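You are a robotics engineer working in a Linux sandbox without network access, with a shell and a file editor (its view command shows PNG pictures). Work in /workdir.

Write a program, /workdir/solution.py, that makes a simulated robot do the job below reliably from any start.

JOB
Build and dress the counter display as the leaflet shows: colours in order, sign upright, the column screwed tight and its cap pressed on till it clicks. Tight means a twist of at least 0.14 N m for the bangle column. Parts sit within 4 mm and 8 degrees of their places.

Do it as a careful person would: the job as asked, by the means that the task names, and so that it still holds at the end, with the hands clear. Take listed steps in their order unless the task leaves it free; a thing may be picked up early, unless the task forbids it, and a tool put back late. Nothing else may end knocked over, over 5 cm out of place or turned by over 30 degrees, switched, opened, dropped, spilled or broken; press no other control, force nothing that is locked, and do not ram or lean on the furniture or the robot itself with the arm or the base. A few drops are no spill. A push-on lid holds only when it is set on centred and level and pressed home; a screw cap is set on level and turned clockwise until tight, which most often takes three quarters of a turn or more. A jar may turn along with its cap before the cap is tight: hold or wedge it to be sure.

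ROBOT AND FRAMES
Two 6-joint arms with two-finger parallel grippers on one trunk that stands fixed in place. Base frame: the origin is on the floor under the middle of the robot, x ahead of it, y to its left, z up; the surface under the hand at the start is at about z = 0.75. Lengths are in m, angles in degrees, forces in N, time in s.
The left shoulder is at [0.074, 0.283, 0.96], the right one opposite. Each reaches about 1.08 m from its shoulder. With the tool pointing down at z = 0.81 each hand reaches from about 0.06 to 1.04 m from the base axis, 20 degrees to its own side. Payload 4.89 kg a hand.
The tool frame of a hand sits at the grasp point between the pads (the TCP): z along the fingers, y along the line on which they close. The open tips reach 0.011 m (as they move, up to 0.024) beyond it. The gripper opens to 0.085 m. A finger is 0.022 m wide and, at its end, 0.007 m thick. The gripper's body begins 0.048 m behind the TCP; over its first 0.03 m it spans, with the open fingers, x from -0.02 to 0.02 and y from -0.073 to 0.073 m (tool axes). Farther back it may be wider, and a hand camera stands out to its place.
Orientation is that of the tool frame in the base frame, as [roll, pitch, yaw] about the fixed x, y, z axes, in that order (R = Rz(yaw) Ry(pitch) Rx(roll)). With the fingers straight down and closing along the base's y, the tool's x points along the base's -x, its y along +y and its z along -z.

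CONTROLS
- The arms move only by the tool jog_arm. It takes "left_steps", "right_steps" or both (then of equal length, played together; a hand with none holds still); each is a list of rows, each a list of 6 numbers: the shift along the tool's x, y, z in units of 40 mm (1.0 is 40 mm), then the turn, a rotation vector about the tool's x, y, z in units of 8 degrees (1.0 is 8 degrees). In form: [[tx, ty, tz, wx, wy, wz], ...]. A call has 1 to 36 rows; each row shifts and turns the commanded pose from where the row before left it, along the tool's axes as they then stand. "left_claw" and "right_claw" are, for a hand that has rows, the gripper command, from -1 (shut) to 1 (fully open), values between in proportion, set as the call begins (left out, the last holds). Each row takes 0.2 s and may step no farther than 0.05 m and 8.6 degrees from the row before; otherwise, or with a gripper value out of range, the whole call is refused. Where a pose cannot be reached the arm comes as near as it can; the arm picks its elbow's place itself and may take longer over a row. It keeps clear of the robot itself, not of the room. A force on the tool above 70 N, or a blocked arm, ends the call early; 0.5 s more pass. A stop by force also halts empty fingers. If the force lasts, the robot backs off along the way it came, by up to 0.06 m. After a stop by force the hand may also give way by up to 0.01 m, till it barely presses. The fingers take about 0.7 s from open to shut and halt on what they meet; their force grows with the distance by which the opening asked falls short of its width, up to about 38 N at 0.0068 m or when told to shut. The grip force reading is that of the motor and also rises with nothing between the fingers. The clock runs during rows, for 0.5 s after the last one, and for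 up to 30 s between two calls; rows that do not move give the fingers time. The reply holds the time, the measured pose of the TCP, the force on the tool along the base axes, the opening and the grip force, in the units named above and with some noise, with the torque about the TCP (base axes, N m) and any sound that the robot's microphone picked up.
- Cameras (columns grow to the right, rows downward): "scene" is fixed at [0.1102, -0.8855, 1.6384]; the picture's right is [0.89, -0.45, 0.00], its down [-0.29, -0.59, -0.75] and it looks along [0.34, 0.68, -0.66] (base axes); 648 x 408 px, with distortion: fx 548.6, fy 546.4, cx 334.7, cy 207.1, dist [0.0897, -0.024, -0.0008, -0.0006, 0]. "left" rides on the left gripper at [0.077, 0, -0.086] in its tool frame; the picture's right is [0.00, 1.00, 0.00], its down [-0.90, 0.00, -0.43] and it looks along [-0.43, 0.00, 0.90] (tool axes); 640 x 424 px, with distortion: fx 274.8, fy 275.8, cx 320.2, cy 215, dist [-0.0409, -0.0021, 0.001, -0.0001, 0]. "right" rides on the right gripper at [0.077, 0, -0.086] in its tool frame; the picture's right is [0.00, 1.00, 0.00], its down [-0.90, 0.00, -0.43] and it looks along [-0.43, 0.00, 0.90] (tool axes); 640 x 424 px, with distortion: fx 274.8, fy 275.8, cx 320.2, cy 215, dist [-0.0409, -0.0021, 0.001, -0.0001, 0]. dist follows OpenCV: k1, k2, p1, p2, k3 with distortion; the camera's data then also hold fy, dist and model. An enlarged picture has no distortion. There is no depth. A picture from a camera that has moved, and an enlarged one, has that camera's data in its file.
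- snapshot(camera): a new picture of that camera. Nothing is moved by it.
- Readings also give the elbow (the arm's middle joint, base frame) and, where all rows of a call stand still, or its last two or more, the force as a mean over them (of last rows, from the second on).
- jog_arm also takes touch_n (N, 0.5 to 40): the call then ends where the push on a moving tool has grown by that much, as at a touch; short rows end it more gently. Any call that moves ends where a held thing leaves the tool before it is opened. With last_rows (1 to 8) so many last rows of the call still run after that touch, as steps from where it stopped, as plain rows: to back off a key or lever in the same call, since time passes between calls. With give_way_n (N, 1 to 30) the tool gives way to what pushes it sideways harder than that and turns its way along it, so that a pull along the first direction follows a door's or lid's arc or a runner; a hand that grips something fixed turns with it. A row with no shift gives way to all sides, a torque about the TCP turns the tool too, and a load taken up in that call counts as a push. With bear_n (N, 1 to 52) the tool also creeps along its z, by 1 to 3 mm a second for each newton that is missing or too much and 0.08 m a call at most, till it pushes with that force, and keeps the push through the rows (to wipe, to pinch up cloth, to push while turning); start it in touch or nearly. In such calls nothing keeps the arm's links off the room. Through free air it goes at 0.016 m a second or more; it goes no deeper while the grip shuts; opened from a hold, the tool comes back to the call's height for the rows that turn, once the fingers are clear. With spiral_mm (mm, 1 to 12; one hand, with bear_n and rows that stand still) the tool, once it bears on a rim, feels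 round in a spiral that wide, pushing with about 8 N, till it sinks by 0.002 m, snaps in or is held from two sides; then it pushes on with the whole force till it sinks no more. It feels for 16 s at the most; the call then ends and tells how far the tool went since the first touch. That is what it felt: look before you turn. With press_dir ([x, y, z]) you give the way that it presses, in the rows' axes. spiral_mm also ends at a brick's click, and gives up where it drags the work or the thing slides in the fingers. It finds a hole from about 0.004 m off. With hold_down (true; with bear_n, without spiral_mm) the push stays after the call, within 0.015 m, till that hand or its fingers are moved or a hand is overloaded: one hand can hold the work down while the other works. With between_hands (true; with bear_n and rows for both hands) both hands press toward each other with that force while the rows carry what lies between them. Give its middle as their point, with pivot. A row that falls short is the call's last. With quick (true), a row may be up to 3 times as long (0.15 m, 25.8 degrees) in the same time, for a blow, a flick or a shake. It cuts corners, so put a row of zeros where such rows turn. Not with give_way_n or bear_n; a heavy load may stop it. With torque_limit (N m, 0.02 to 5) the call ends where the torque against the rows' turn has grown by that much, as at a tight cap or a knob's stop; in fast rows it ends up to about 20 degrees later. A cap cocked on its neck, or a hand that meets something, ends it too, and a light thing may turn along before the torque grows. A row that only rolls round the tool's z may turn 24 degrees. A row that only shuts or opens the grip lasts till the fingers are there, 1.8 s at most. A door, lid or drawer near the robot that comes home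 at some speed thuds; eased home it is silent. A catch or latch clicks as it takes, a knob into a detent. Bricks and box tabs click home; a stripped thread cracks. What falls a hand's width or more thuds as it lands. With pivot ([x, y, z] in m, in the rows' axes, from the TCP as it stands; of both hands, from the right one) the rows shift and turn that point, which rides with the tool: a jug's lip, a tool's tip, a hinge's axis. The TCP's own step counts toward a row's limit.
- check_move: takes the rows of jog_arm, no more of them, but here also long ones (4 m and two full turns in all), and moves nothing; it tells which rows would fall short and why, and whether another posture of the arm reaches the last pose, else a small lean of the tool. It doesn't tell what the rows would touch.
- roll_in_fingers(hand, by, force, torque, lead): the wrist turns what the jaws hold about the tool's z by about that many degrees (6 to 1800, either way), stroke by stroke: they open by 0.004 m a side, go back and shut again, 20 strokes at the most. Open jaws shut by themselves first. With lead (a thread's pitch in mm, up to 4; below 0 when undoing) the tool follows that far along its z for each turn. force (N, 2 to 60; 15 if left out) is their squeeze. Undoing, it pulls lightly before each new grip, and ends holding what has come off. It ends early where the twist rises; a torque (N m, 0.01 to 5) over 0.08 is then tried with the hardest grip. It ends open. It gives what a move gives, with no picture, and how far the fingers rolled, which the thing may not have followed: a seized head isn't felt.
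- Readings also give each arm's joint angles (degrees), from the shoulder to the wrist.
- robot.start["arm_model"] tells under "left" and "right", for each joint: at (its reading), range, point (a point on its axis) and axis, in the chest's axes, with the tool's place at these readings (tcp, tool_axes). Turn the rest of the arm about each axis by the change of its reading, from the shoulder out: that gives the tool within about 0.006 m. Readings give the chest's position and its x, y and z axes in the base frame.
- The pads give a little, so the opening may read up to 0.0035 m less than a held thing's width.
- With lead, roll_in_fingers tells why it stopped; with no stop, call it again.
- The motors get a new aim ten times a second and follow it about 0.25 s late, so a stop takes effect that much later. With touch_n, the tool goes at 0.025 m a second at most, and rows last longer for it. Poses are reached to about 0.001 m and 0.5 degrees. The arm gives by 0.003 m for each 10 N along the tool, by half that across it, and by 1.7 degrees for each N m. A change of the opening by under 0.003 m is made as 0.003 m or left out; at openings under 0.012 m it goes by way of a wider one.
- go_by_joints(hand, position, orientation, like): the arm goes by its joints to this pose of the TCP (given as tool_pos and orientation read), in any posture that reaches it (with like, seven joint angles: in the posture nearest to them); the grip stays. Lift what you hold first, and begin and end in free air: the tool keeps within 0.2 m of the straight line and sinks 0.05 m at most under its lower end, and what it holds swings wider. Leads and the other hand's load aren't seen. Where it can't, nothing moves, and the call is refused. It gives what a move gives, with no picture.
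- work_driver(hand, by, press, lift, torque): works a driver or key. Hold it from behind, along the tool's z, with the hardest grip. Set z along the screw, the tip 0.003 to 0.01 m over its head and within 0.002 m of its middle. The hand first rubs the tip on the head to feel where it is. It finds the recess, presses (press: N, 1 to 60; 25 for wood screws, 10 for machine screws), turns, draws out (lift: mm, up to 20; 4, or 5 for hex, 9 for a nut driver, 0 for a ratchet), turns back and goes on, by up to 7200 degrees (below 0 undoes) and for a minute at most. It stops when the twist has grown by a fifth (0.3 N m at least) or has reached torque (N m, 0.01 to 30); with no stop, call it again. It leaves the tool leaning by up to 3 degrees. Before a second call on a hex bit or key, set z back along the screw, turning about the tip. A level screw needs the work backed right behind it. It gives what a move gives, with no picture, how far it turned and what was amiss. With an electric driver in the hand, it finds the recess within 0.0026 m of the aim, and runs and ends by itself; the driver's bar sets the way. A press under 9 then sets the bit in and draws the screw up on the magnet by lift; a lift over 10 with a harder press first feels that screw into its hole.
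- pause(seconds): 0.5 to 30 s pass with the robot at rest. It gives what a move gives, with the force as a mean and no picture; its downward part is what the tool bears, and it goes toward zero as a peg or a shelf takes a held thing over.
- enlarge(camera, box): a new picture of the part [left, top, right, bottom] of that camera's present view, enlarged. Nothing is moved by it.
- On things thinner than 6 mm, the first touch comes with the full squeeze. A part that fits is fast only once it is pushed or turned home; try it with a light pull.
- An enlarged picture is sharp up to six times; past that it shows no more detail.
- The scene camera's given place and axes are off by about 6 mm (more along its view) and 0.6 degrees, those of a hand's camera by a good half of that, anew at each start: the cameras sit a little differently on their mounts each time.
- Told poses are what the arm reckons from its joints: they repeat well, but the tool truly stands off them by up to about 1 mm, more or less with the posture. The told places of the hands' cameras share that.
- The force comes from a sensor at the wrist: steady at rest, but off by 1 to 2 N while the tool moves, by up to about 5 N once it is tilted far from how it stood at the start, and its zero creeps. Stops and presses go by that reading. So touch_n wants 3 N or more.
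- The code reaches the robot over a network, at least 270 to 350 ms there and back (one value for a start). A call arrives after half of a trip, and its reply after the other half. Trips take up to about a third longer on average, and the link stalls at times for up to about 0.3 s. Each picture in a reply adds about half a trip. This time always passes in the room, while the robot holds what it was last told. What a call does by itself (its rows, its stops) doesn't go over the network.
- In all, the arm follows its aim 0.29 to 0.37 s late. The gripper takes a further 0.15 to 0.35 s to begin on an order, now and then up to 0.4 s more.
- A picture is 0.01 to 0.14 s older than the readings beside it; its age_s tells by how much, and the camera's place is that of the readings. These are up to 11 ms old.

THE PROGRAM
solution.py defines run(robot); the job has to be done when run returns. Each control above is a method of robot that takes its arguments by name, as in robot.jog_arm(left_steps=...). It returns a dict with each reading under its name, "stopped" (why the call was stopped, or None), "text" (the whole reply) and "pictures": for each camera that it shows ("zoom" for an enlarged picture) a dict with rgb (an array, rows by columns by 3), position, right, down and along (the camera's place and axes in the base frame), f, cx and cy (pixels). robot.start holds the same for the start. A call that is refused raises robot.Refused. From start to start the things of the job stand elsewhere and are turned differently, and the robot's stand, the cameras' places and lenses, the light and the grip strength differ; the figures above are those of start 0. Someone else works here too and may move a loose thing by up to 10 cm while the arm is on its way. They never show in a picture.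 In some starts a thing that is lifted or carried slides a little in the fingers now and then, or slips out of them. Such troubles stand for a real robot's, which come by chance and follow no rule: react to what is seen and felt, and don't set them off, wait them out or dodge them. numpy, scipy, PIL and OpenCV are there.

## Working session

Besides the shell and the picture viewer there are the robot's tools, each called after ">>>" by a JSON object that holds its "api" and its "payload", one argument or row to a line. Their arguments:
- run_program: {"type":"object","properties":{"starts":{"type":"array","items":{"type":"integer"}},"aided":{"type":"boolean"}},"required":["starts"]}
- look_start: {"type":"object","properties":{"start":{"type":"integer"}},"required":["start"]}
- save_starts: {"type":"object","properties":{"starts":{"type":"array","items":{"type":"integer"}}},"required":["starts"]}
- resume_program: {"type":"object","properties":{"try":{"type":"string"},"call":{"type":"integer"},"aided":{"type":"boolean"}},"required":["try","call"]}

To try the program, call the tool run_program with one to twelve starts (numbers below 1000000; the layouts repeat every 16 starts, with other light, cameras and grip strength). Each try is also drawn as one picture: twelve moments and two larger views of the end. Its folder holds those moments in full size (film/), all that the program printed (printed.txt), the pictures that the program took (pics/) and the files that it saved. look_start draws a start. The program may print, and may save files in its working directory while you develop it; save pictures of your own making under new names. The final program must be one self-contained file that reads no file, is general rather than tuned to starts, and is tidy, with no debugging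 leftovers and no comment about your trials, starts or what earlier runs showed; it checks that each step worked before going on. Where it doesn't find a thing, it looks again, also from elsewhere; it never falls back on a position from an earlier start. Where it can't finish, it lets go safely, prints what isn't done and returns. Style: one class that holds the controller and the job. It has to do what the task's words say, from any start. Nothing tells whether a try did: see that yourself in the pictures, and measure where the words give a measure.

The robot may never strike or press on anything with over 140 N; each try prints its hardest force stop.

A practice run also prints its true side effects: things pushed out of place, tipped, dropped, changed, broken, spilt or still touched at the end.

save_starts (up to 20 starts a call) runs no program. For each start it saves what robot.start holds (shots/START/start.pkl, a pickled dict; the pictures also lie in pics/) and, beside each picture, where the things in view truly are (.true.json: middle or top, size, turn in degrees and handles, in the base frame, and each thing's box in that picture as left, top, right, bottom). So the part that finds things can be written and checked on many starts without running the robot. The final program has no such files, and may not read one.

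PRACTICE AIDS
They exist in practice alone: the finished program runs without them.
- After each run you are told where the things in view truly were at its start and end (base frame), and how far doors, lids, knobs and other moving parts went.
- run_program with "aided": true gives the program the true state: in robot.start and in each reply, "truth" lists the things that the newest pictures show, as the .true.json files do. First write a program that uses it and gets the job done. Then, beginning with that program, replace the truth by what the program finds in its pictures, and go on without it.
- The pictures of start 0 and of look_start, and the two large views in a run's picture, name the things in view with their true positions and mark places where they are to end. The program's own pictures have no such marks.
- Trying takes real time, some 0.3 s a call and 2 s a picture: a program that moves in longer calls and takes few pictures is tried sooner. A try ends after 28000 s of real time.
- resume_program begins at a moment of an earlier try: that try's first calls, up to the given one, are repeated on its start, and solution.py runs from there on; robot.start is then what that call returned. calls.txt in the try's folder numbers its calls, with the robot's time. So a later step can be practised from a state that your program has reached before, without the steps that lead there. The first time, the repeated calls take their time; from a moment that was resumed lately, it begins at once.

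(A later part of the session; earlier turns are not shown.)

View /workdir/v/a.png

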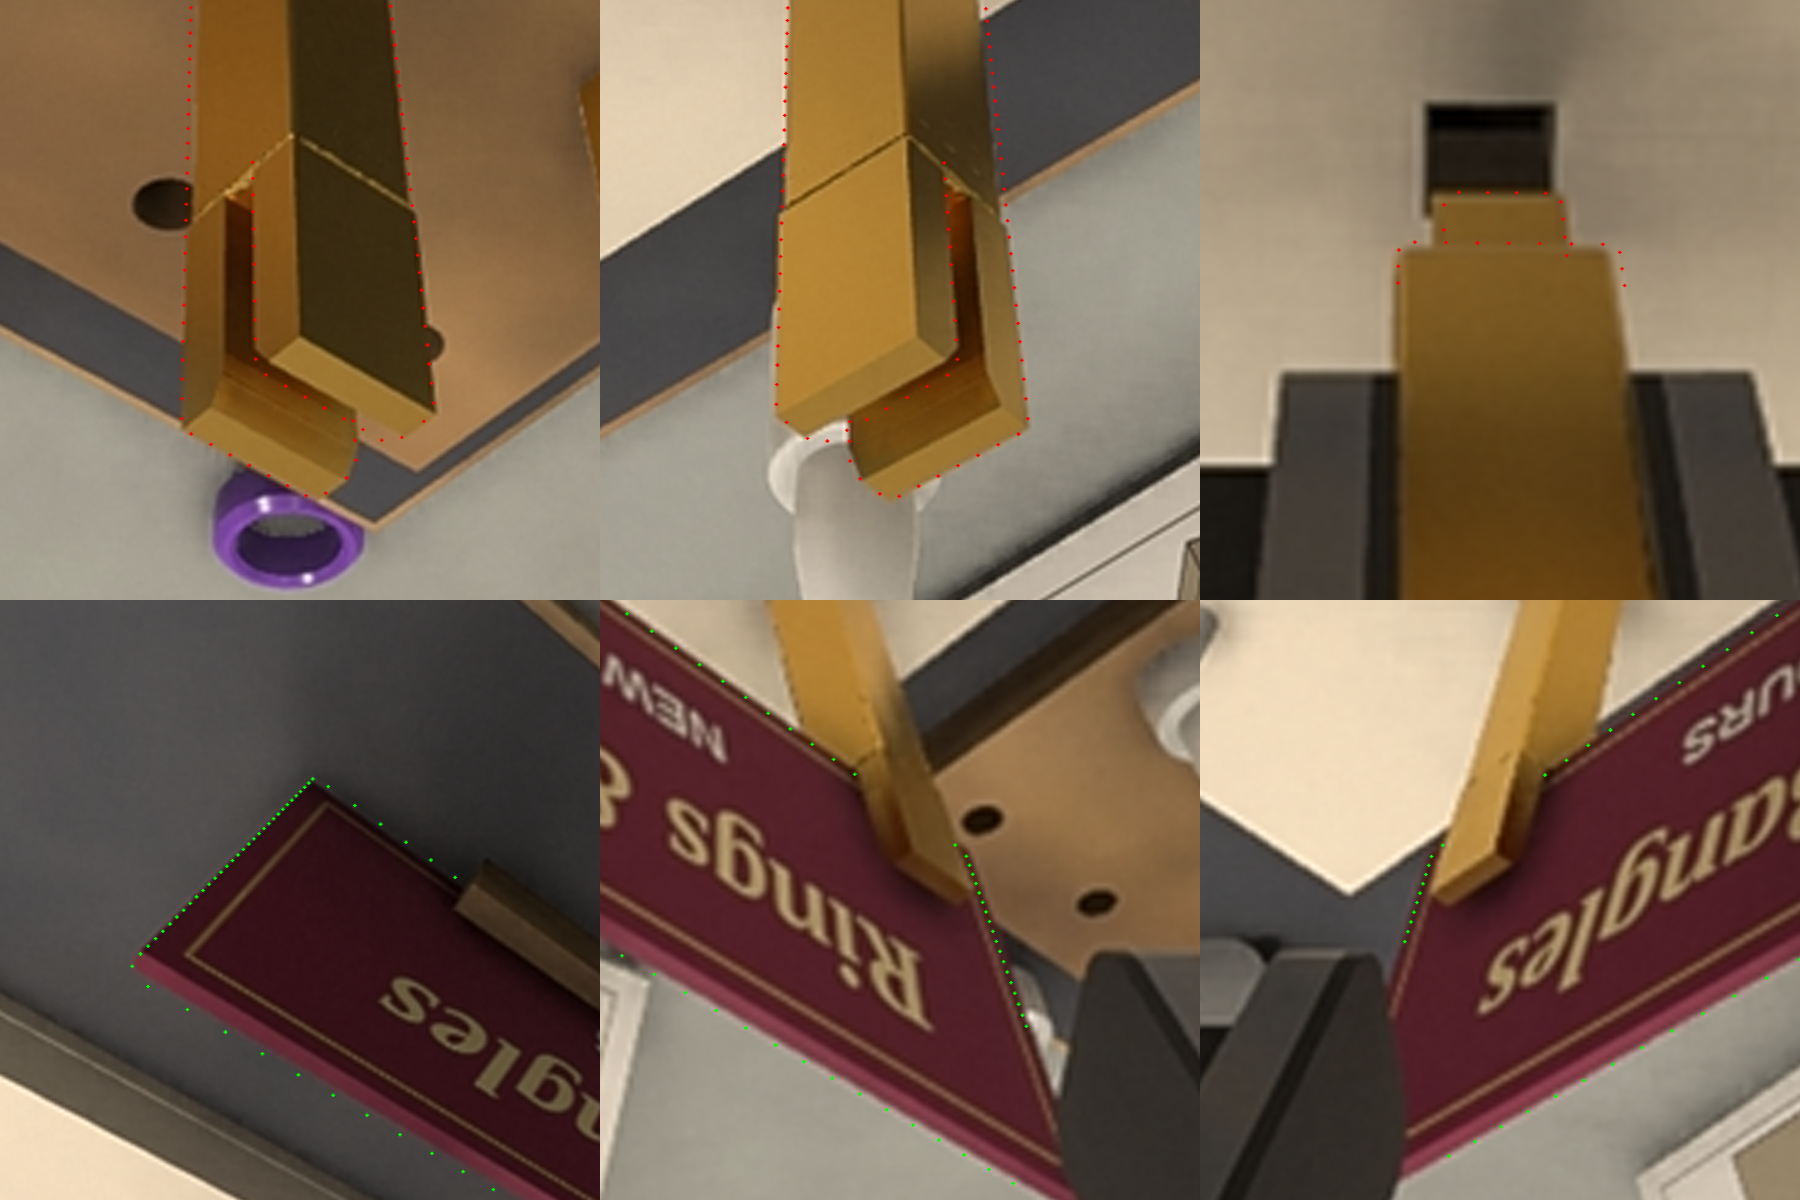

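```bash
cd /workdir && wc -l src/*.py && cat src/00_head.py src/10_class.py src/20_move.py
```

```text
  357 src/00_head.py
   20 src/10_class.py
  156 src/20_move.py
  253 src/30_see.py
  166 src/40_find.py
   90 src/50_survey.py
   79 src/60_plan.py
  210 src/70_handle.py
   42 src/80_job.py
 1373 total
"""Builds and dresses the counter display that the leaflet shows.

The hand cameras are calibrated on the holes of the display's base. Every part is then found by
fitting its outline to the edges in several pictures, gripped where the hand has room, measured
again in the fingers, set in its place by feel and looked at once more.
"""
import functools
import itertools
from types import SimpleNamespace as Record

import cv2
import numpy as np
from scipy import ndimage
from scipy.optimize import least_squares
from scipy.spatial.transform import Rotation

MM = 0.001
UP = np.array([0.0, 0.0, 1.0])
SIDE = {"left": 1, "right": -1}

# How far the hand keeps from a part before and after a grip, and how far the arm gives for each newton.
STAND_OFF = 0.045
ARM_GIVE = 0.00042

# The hand camera's nominal mount in the tool frame; the axes are right, down and along.
CAMERA_AT = np.array([0.077, 0.0, -0.086])
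CAMERA_AXES = np.array([[0.0, -0.9022, -0.4313], [1.0, 0.0, 0.0], [0.0, -0.4313, 0.9022]])

# Places on the display, from the middle of the top face of its base.
POST_HOLES = np.array([[-40, y, 0] for y in (125, 81, 37, -7, -51)]) * MM
HOLDER_HOLES = np.array([[45, 115, 0], [45, -41, 0]]) * MM
HOLES = np.vstack([POST_HOLES, HOLDER_HOLES])
STUD = np.array([5, -107, 0]) * MM
BASE_TOP = 0.782
TABLE_TOP = 0.75

# Places on the work board, from the same point.
RACK_HOLES = np.array([[x, y, -6] for x, ys in ((15, (201, 260, 320)), (70, (201, 244, 287, 330))) for y in ys]) * MM
SIGN_STAND = np.array([-150, 0, -20]) * MM
BENCH = np.array([[-250, 300], [-520, 520]]) * MM
WALLS = np.array([540, 635]) * MM

# What the leaflet shows: bangles from the bottom up, posts and rings from left to right.
BANGLES = ("teal", "yellow", "pink", "black")
POSTS = ("short post", "medium post", "tall post", "medium post", "short post")
RINGS = ("red", "orange", "green", "blue", "purple")
HUES = {"red": -2, "orange": 24, "gold": 40, "yellow": 46, "green": 132, "teal": 178, "blue": 223,
        "purple": 271, "pink": -18, "wine": -16}

# How well a fitted part has to agree with the pictures.
LIKELY, SURE = 0.42, 0.6


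def family(kind):
    """The kinds of part that may be taken for this one."""
    return POSTS if kind in POSTS else (kind,)


def unit(vector):
    vector = np.asarray(vector, float)
    return vector / (np.linalg.norm(vector, axis=-1, keepdims=True) + 1e-12)


def turn(vector):
    """The rotation matrix of a rotation vector."""
    return cv2.Rodrigues(np.asarray(vector, float))[0]


def turn_vector(matrix):
    return Rotation.from_matrix(matrix).as_rotvec()


def about_z(degrees):
    return turn([0.0, 0.0, np.radians(degrees)])


def swing(start, end):
    """The shortest rotation vector that takes one direction to another."""
    normal = np.cross(start, end)
    if np.linalg.norm(normal) < 1e-9:
        normal = np.cross(start, [0.6, 0.8, 0.0]) * 1e-9
    return unit(normal * 1e3) * np.arctan2(np.linalg.norm(normal), np.dot(start, end))


def angle(a, b):
    return np.degrees(np.arccos(np.clip(unit(a) @ unit(b), -1, 1)))


def facing(yaw, pitch=0.0):
    """Tool axes for fingers that point down; the camera looks towards yaw, a pitch lowers its view."""
    return about_z(yaw) @ turn([0.0, np.radians(pitch), 0.0]) @ np.diag([-1.0, 1.0, -1.0])


def posed(at, axes):
    return Record(at=np.array(at, float), axes=axes)


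def shifted(pose, vector):
    return posed(pose.at + vector, pose.axes)


def outward(frame, points):
    """Points given in a frame, as they lie outside it."""
    return frame.at + points @ frame.axes.T


def inward(frame, points):
    """Points given outside a frame, as they lie in it."""
    return (points - frame.at) @ frame.axes


def compose(frame, pose):
    return posed(outward(frame, pose.at), frame.axes @ pose.axes)


def inverse(pose):
    return posed(inward(pose, np.zeros(3)), pose.axes.T)


def apart(one, other):
    """The distance and the angle between two poses."""
    return np.linalg.norm(one.at - other.at), np.degrees(np.linalg.norm(turn_vector(one.axes.T @ other.axes)))


def glide(start, end, step, degrees=8.0, long_way=False):
    """Evenly spaced poses on a straight way; the roll about the tool's z may go the long way round."""
    lean = swing(start.axes[:, 2], end.axes[:, 2])
    rest = (turn(lean) @ start.axes).T @ end.axes
    roll = np.degrees(np.arctan2(rest[1, 0], rest[0, 0]))
    roll -= long_way * np.copysign(360, roll)
    rows = max(np.linalg.norm(end.at - start.at) / step, np.hypot(np.degrees(np.linalg.norm(lean)), roll) / degrees)
    shares = np.linspace(0, 1, int(rows) + 2)[1:]
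    return [posed(start.at + t * (end.at - start.at), turn(t * lean) @ start.axes @ about_z(t * roll)) for t in shares]


def tip_reach(opening):
    """How far the finger tips stand beyond the TCP."""
    return np.sqrt(0.0575**2 - (opening / 2 - 0.0057) ** 2) - 0.033


def make_shape(edges, distance, skin, **facts):
    """A shape from its edges, each a point, a direction and the normals of the two faces that meet there."""
    edges = np.array(edges).transpose(1, 0, 2).copy()
    faces = np.concatenate([edges[2:], (edges[2:] * edges[0]).sum(2, keepdims=True)], 2)
    core = np.random.default_rng(0).uniform(skin.min(0), skin.max(0), (1500, 3))
    return Record(edges=edges, faces=faces, distance=distance, skin=skin, size=np.ptp(skin, axis=0),
                  core=core[distance(core) < -0.001][:120], **facts)


def lathe(profile, bore=0.0, chamfer=0.0):
    """A turned shape about its middle from (height, radius) pairs in mm, with a chamfered bore right through."""
    z, r = np.array(profile, float).T * MM
    z, bore, chamfer = z - z[-1] / 2, bore * MM, chamfer * MM
    wall = [(z[-1] - chamfer, bore), (z[0] + chamfer, bore)] if bore else []
    loop = np.array([(z[0], bore + chamfer), *zip(z, r), (z[-1], bore + chamfer), *wall])
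    steps = np.roll(loop, -1, 0) - loop
    normals = unit(np.c_[-steps[:, 1], steps[:, 0]])
    sides = 64

    def radial(a):
        return np.array([np.cos(a), np.sin(a), 0.0])

    def normal(k, a):
        return normals[k, 0] * UP + normals[k, 1] * radial(a)

    edges = []
    for k, (corner, step) in enumerate(zip(loop, steps)):
        if corner[1] > 0:
            count = int(np.clip(2 * np.pi * corner[1] / 0.002, 12, 72))
            edges += [(corner[0] * UP + corner[1] * radial(a), radial(a + np.pi / 2), normal(k - 1, a), normal(k, a))
                      for a in np.arange(count) * 2 * np.pi / count]
        if abs(step[0]) > 0 and corner[1] > 0:
            count = max(1, round(np.linalg.norm(step) / 0.002))
            for a, t in itertools.product(np.arange(sides) * 2 * np.pi / sides, (np.arange(count) + 0.5) / count):
                at = corner + t * step
                edges.append((at[0] * UP + at[1] * radial(a), unit(step[0] * UP + step[1] * radial(a)),
                              normal(k, a - np.pi / sides), normal(k, a + np.pi / sides)))
    heights = z + np.arange(len(z)) * 1e-9

    def distance(points):
        out = np.hypot(points[..., 0], points[..., 1])
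        across = out - np.interp(points[..., 2], heights, r)
        if bore:
            across = np.maximum(across, bore - out + np.maximum(np.abs(points[..., 2]) - z[-1] + chamfer, 0))
        along = np.abs(points[..., 2]) - z[-1]
        return np.hypot(np.maximum(across, 0), np.maximum(along, 0)) + np.minimum(np.maximum(across, along), 0)

    skin = np.array([h * UP + out * radial(a) for h, out in zip(z, r) for a in np.arange(16) * np.pi / 8])
    return make_shape(edges, distance, skin, turned=True)


def blocks(*extents):
    """A shape made of boxes, each given as (x0, x1, y0, y1, z0, z1) in mm."""
    bounds = np.array(extents, float).reshape(-1, 3, 2) * MM
    middles, halves = bounds.mean(2), (bounds[..., 1] - bounds[..., 0]) / 2

    def distance(points):
        out = np.abs(points[..., None, :] - middles) - halves
        return (np.linalg.norm(np.maximum(out, 0), axis=-1) + np.minimum(out.max(-1), 0)).min(-1)

    edges, axes = [], np.eye(3)
    for middle, half in zip(middles, halves):
        for k, a, b in itertools.product(range(3), (-1, 1), (-1, 1)):
            one, two = a * axes[k - 1], b * axes[k - 2]
            count = int(np.clip(half[k] / 0.001, 1, 40))
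            for t in (np.arange(count) + 0.5) / count * 2 - 1:
                at = middle + half * (one + two + t * axes[k])
                if distance(at + 0.0004 * np.array([one - two, two - one])).min() > 0:
                    edges.append((at, axes[k], one, two))
    return make_shape(edges, distance, np.array(edges)[::3, 0], turned=False, bounds=bounds)


def post(length):
    neck = length - 26
    return lathe([(0, 2.5), (2, 4), (12, 4), (12, 11.5), (neck - 1, 11.5), (neck, 10.5), (neck, 8),
                  (neck + 10, 8), (neck + 16, 7.1), (neck + 22, 6), (length, 3.2)])


SHAPES = {
    "holder": blocks((-4, 4, -4, 4, -48, -36), (-7, 7, -7, 7, -36, 24), (-7, -2, -7, 7, 24, 48), (2, 7, -7, 7, 24, 48)),
    "sign": blocks((-1.5, 1.5, -100, 100, -32.5, 32.5)),
    "column": lathe([(0, 22.5), (56, 22.5), (59.5, 20.2), (59.5, 7.7), (66.5, 7.7), (68, 6.5)]),
    "bangle": lathe([(0, 27.2), (3, 28.4), (11, 28.4), (14, 27.2)], bore=24, chamfer=1),
    "cap": lathe([(0, 26.5), (12, 26.5), (14.5, 20), (17, 10), (18, 0.5)]),
    "short post": post(52),
    "medium post": post(66),
    "tall post": post(80),
    "ring": lathe([(0, 11.1), (2, 12.9), (8, 12.9), (10, 11.1)], bore=8.8, chamfer=1),
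    "base": blocks((-75, 75, -150, 150, -20, 0), (1, 9, -111, -103, 0, 12)),
    "board": blocks((-200, 120, -370, 370, -32, -20), (-5, 90, 183, 350, -20, -6),
                    (-159.5, -153.5, -70, 70, -20, -10), (-146.5, -140.5, -70, 70, -20, -10)),
    "leaflet": blocks((-1, 1, -215, 215, -160, 160)),
}


def attitudes(tilts, step=0, spins=(0,), span=360):
    """Axes for each tilt from upright, towards all sides in steps of so many degrees."""
    return [about_z(yaw) @ turn([0.0, np.radians(tilt), 0.0]) @ about_z(spin)
            for tilt in tilts for yaw in (range(0, span, step) if tilt % 180 else [0]) for spin in spins]


# How each kind of thing may rest: a rough choice for a sweep of the bench, and a fine one.
RESTS = {
    "holder": (attitudes([0], 0, (0, 45, 90, 135)) + attitudes([90], 15, span=180),
               attitudes([0], 0, range(0, 180, 15)) + attitudes([80, 90, 100], 10, (0, 90))),
    "sign": (attitudes([0], 0, range(0, 180, 6)) + attitudes([90], 6, span=180, spins=(180,)),
             attitudes([0], 0, range(0, 180, 3)) + attitudes([90], 3)),
    "column": (attitudes([0]) + attitudes([90], 20, span=180), attitudes([0, 75, 90, 105, 180], 12)),
    "bangle": (attitudes([0]) + attitudes([20], 90), attitudes([0, 12, 24], 30) + attitudes([90], 15, span=180)),
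    "cap": (attitudes([0]) + attitudes([20], 90), attitudes([0, 12, 24, 180], 30)),
    "ring": (attitudes([0]) + attitudes([42], 90) + attitudes([90], 45, span=180), attitudes([0, 22, 45, 68, 90], 30)),
    "leaflet": [about_z(yaw) @ turn([0.0, np.radians(30), 0.0]) for yaw in np.arange(-15, 16, 1.5)],
    **{kind: (attitudes([0, 90] if kind == "medium post" else [0], 22), attitudes([0, 57, 75, 90, 110], 15))
       for kind in POSTS},
}


def handling(width, band, cover, lean, entry):
    """How a kind of part is handled, from sizes in mm.

    The pads close to the width on a band of its axis and should cover so much of it. To be set in its place,
    the part is lowered by the entry, with the hand no more than the lean (in degrees) off its axis.
    """
    return Record(width=width * MM, band=np.array(band) * MM, cover=cover * MM, lean=lean, entry=entry * MM)


HANDLING = {
    "holder": handling(14, (-36, 48), 28, 60, 12),
    "sign": handling(3, (-32, 32), 28, 0, 24),
    "column": handling(45, (-34, 22), 18, 0, 12),
    "bangle": handling(56.8, (-5, 5), 6, 0, 68),
    "cap": handling(53, (-9, 3), 6, 0, 12),
    "short post": handling(23, (-14, -1), 10, 60, 12),
    "medium post": handling(23, (-21, 6), 18, 60, 12),
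    "tall post": handling(23, (-28, 13), 24, 60, 12),
    "ring": handling(25.8, (-3.5, 3.5), 4, 45, 26),
}


def hand_boxes(opening):
    """The gripper as boxes in the tool frame: middles, axes and half sizes."""
    gap, tip = opening / 2, tip_reach(opening)
    knuckle = np.array([gap + 0.0075, tip - 0.0445])
    heel = knuckle + [0.018, -0.0065]
    crank_angle = 0.58 - np.arcsin((gap - 0.0057) / 0.0575)
    crank = np.array([0.0306, -0.0835]) + 0.0317 * np.array([np.cos(crank_angle), np.sin(crank_angle)])
    links = [((gap + 0.0035, tip - 0.034), (gap + 0.0035, tip - 0.0035), 0.0035, 0.011),
             ((gap + 0.01, tip - 0.04), (gap + 0.01, tip - 0.01), 0.0035, 0.008),
             (knuckle, heel, 0.006, 0.0135), (heel, crank, 0.006, 0.012),
             ((0.0132, -0.0775), knuckle, 0.0055, 0.0195), ((0.0306, -0.0835), crank, 0.006, 0.01)]
    boxes = []
    for (start, end, thick, wide), side in itertools.product(links, (1, -1)):
        start, end = (np.array([0.0, side * y, z]) for y, z in (start, end))
        along = unit(end - start)
        boxes.append(((start + end) / 2, np.c_[[1, 0, 0], np.cross(along, [1, 0, 0]), along],
                      (wide, thick, np.linalg.norm(end - start) / 2 + thick)))
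    for middle, half in (((0, 0, -0.076), (0.017, 0.028, 0.028)), ((0, 0, -0.085), (0.017, 0.042, 0.018)),
                         ((0, 0, -0.17), (0.038, 0.038, 0.07)), ((-0.044, 0, -0.103), (0.013, 0.018, 0.02)),
                         ((0.082, 0, -0.102), (0.02, 0.017, 0.018))):
        boxes.append((middle, np.eye(3), half))
    return tuple(np.array(item, float) for item in zip(*boxes))


@functools.cache
def hand_skin(millimetres):
    """Points all over the gripper at an opening, in the tool frame."""
    middles, axes, halves = hand_boxes(millimetres * MM)
    skin = []
    for middle, turned, half in zip(middles, axes, halves):
        spacing = 0.007 if middle[2] > -0.05 else 0.012
        grid = np.stack(np.meshgrid(*(np.linspace(-h, h, int(2 * h / spacing) + 2) for h in half)), -1).reshape(-1, 3)
        skin.append(middle + grid[np.isclose(np.abs(grid), half).any(1)] @ turned.T)
    skin = np.vstack(skin)
    inside = (np.abs(np.einsum("pbi,bij->pbj", skin[:, None] - middles, axes)) < halves - 0.0005).all(2).any(1)
    return skin[~inside]




@functools.cache
def grips(kind):
    """The ways to hold a part, the firmest first, each as the part's pose in the tool frame."""
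    shape, how = SHAPES[kind], HANDLING[kind]
    tip, band, fingers = tip_reach(how.width), np.linspace(*how.band, 60), hand_skin(round(how.width / MM) + 3)
    heights = np.linspace(*how.band, 8 if np.ptp(how.band) < 0.03 else 14)
    spots = np.array([(0, 3), (0, 7), (0, 10), (7, 3), (-7, 3)]) * MM
    found = []
    for lean, (across, back), height in itertools.product(range(-120, 121, 15), spots, heights):
        axes = turn([0.0, np.radians(180 + lean), 0.0])
        middle = np.array([across, 0, tip - back]) - height * axes[:, 2]
        x, _, z = (middle + band[:, None] * axes[:, 2]).T
        hold = np.clip(np.min([0.011 - np.abs(x), tip - z, z - tip + 0.0375], 0) / 0.006, 0, 1)
        cover = hold.mean() * np.ptp(band) / how.cover
        if cover < 0.2 or (lean == 0 and (across or back > 0.004)):
            continue
        cost = 2.5 * max(0, 1 - cover) + abs(lean) / 60 + abs(hold @ band / hold.sum()) / 0.08 + abs(across) / 0.03
        for spin in (0, 90) if kind == "holder" else (90,) if kind == "sign" else (0,):
            grip = Record(at=middle, axes=axes @ about_z(spin), lean=abs(lean), cost=cost)
            if shape.distance(inward(grip, fingers)).min() > 0.001:
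                found.append(grip)
    return sorted(found, key=lambda grip: grip.cost)


def crowding(room):
    """The cost of having little room."""
    return 2.5 * max(0, 1 - room / 0.009) ** 2


@functools.cache
def likenesses(kind):
    """The turns of a part that leave it the same."""
    spins = [about_z(spin) for spin in range(0, 360, 15 if SHAPES[kind].turned else 180)]
    return spins + [spin @ turn([0.0, np.pi, 0.0]) for spin in spins if kind in ("ring", "bangle")]


def backed(tool, distance):
    return shifted(tool, -distance * tool.axes[:, 2])
class DisplayBuilder:
    """The controller and the job."""

    def __init__(self, robot):
        self.robot = robot
        self.readings = dict(robot.start)
        self.arms = {hand: {key: np.array(value) for key, value in robot.start["arm_model"][hand].items()} for hand in SIDE}
        self.chest = posed(robot.start["chest position"], np.array(robot.start["chest axes"]).T)
        self.mount = {hand: np.zeros(6) for hand in SIDE}
        self.offset = {hand: np.zeros(3) for hand in SIDE}
        self.frames = {hand: Record(size=np.array(picture["rgb"].shape[1::-1]), focus=picture["f"],
                                    middle=np.array([picture["cx"], picture["cy"]]))
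                       for hand, picture in robot.start["pictures"].items()}
        self.white = {}
        self.aim = {hand: self.pose(hand) for hand in SIDE}
        self.active = None
        self.base = self.board = self.leaflet = None
        self.parts = []
        self.held = None

    # ------------------------------------------------------------------ the arms

    def pose(self, hand):
        """Where the TCP is and the tool's axes."""
        axes = Rotation.from_euler("xyz", self.readings[hand + "_orientation"], degrees=True).as_matrix()
        return posed(np.array(self.readings[hand + "_tool_pos"]) + self.offset[hand], axes)

    def opening(self, hand):
        return self.readings[hand + "_opening"]

    def kinematics(self, hand, joints):
        """The tool's pose at these joint angles, and the direction of each joint's axis with a point on it."""
        arm, frame = self.arms[hand], self.chest
        axes, points = np.empty((2, len(joints), 3))
        for k, (axis, point, change) in enumerate(zip(arm["axis"], arm["point"], np.radians(joints - arm["at"]))):
            axes[k], points[k] = frame.axes @ axis, outward(frame, point)
            turned = frame.axes @ turn(axis * change)
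            frame = posed(points[k] - turned @ point, turned)
        return compose(frame, posed(arm["tcp"], arm["tool_axes"].T)), axes, points

    def joints_for(self, hand, goal, joints):
        """The joint angles near the given ones that reach a pose, with points on the arm; None if there are none."""
        for _ in range(25):
            tool, axes, points = self.kinematics(hand, joints)
            miss = np.r_[goal.at - tool.at, cv2.Rodrigues(goal.axes @ tool.axes.T)[0].ravel()]
            if np.linalg.norm(miss) < 0.001:
                return joints, np.vstack([points[4:], np.linspace(points[3], points[4], 5)[:-1]])
            jacobian = np.hstack([np.cross(axes, tool.at - points), axes]).T
            step = np.degrees(jacobian.T @ np.linalg.solve(jacobian @ jacobian.T + 1e-4 * np.eye(6), miss))
            joints = joints + step * min(1, 25 / np.abs(step).max())
        return None, None

    def posture_is_easy(self, hand, joints):
        """Whether the joints keep off their stops, with the elbow bent and the wrist not folded."""
        low, high = self.arms[hand]["range"].T
        return np.all(np.abs(joints - (low + high) / 2) <= np.maximum((high - low) / 2 - 5, 0.1)) and (
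            joints[3] > 14 and 20 < joints[5] < 160)

    def reaches(self, hand, poses, joints=None):
        """Whether the arm can follow these poses with room to spare, from the given joint angles or from anywhere."""
        free, links = joints is None, []
        joints = self.arms[hand]["at"] if free else joints
        for pose in poses:
            joints, points = self.joints_for(hand, pose, joints)
            if joints is not None and free and not links:
                joints = np.r_[joints[:-1], (joints[-1] + 180) % 360 - 180]
            if joints is None or not self.posture_is_easy(hand, joints):
                return False
            links.append(points)
        return min(self.room(np.vstack(links), reach=0.08)) > 0.068

    def room(self, points, skip=None, reach=0.03):
        """How far points keep from the ground, and from everything else; beyond the reach it is not worked out."""
        floor, room = points[:, 2].min() - TABLE_TOP, reach
        if self.board is None:
            return floor, room
        room = min(room, (WALLS - inward(self.board, points)[:, :2].max(0)).min())
        low = points[points[:, 2] < BASE_TOP + 0.012 + reach]
        for thing in (self.board, self.base):
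            floor = thing.shape.distance(inward(thing, low)).min(initial=floor)
        middle, half = (points.max(0) + points.min(0)) / 2, np.ptp(points, axis=0) / 2
        for thing in self.parts + [self.leaflet] * (self.leaflet is not None):
            extent = np.abs(thing.axes) @ thing.shape.size / 2 + reach
            if thing is not skip and np.all(np.abs(thing.at - middle) < half + extent):
                near = points[np.all(np.abs(points - thing.at) < extent, 1)]
                room = thing.shape.distance(inward(thing, near)).min(initial=room)
        return floor, room

    def hand_points(self, poses, opening, load=None):
        """Points on the gripper, and on what it holds, in all these poses."""
        skin = hand_skin(round(min(opening, 0.085) / MM))
        if load is not None:
            skin = np.vstack([skin, outward(load, load.part.shape.skin)])
        return np.vstack([outward(pose, skin) for pose in poses])

    def drive(self, hand, poses, opening=None, **options):
        """Takes a hand through poses, one to a row, and returns the last reply."""
        rows, last = [], self.aim[hand]
        for pose in poses:
            rows.append(np.r_[inward(last, pose.at) / 0.04, np.degrees(turn_vector(last.axes.T @ pose.axes)) / 8].tolist())
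            last = pose
        grip = {} if opening is None else {hand + "_claw": float(np.clip(opening / 0.0425 - 1, -1, 1))}
        for first in range(0, len(rows), 36):
            reply = self.robot.jog_arm(**{hand + "_steps": rows[first:first + 36]}, **grip, **options)
            self.readings.update(reply)
            if reply["stopped"]:
                break
        distance, degrees = apart(last, self.pose(hand))
        self.aim[hand] = self.pose(hand) if reply["stopped"] or distance > 0.002 or degrees > 1 else last
        return reply

    def bear(self, hand, poses, force, **options):
        """Goes through poses while pushing down with a force, then takes the push off again."""
        reply = self.drive(hand, poses, bear_n=force, press_dir=(-UP @ self.aim[hand].axes).tolist(), **options)
        if not reply["stopped"]:
            self.aim[hand] = shifted(self.pose(hand), -UP * force * ARM_GIVE)
            self.move(hand, self.pose(hand), 0.004)
        return reply

    def move(self, hand, goal, step=0.02, **options):
        """Moves in a straight line and comes to rest."""
        return self.drive(hand, glide(self.aim[hand], goal, step) + [goal] * 2, **options)

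    def set_fingers(self, hand, opening):
        self.drive(hand, [self.aim[hand]] * 3, opening)

    def route(self, hand, goal, opening):
        """A way to a pose that keeps clear of everything, as low as is safe, or None."""
        start, joints = self.aim[hand], np.array(self.readings[hand + "_joint angles"], float)
        load, skip = self.held, self.held and self.held.part

        def raised(pose, level):
            return shifted(pose, UP * max(0, level - self.hand_points([pose], opening, load)[:, 2].min()))

        least = min(0.016, *self.room(self.hand_points([start, goal], opening, load), skip)) - 0.002
        levels = [0] * bool(np.linalg.norm(goal.at - start.at) < 0.06) + [0.865, 0.9, 0.93, 0.98, 1.05]
        hub = posed([0.5, 0.15 * SIDE[hand], 1.0], facing(0))
        ways = [[start, raised(start, level), raised(goal, level), goal] for level in levels]
        ways += [[start, raised(start, level), hub, raised(goal, level), goal] for level in (0.865, 0.95)]
        for corners, long_way in itertools.product(ways, (False, True)):
            legs = [(one, other, long_way and apart(one, other)[1] > 1) for one, other in itertools.pairwise(corners)]
            for choice in {tuple(long and k == chosen for k, (_, _, long) in enumerate(legs)) for chosen in (1, 2)}:
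                poses, dense = [], []
                for (one, other, _), long in zip(legs, choice):
                    if long or apart(one, other) > (0.0005, 0.1):
                        poses += glide(one, other, 0.03 if load else 0.045, long_way=long) + [other]
                        dense += glide(one, other, 0.012, long_way=long)
                if not poses or (min(self.room(self.hand_points(dense, opening, load), skip)) >= least
                                 and self.reaches(hand, poses, joints)):
                    return poses + [goal]
        return None

    def travel(self, hand, goal, opening=None):
        """Takes a hand to a pose in free air, and tells whether it got there."""
        self.take_turn(hand)
        poses = self.route(hand, goal, max(opening or 0, self.opening(hand)))
        if poses is None:
            return False
        reply = self.drive(hand, poses, opening)
        distance, degrees = apart(goal, self.pose(hand))
        if not reply["stopped"] and (0.002 < distance < 0.02 or 1 < degrees < 6):
            reply = self.move(hand, goal)
        distance, degrees = apart(goal, self.pose(hand))
        return not reply["stopped"] and distance < 0.004 and degrees < 2

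    def take_turn(self, hand):
        """Parks the other arm before this one begins to work."""
        if self.active != hand:
            self.park(next(other for other in SIDE if other != hand))
            self.active = hand

    def park(self, hand):
        poses = self.route(hand, posed([0.35, 0.36 * SIDE[hand], 1.1], facing(0)), 0.085)
        if poses is None or self.drive(hand, poses, 0.085)["stopped"]:
            raise RuntimeError(f"the {hand} arm cannot get out of the way")
```

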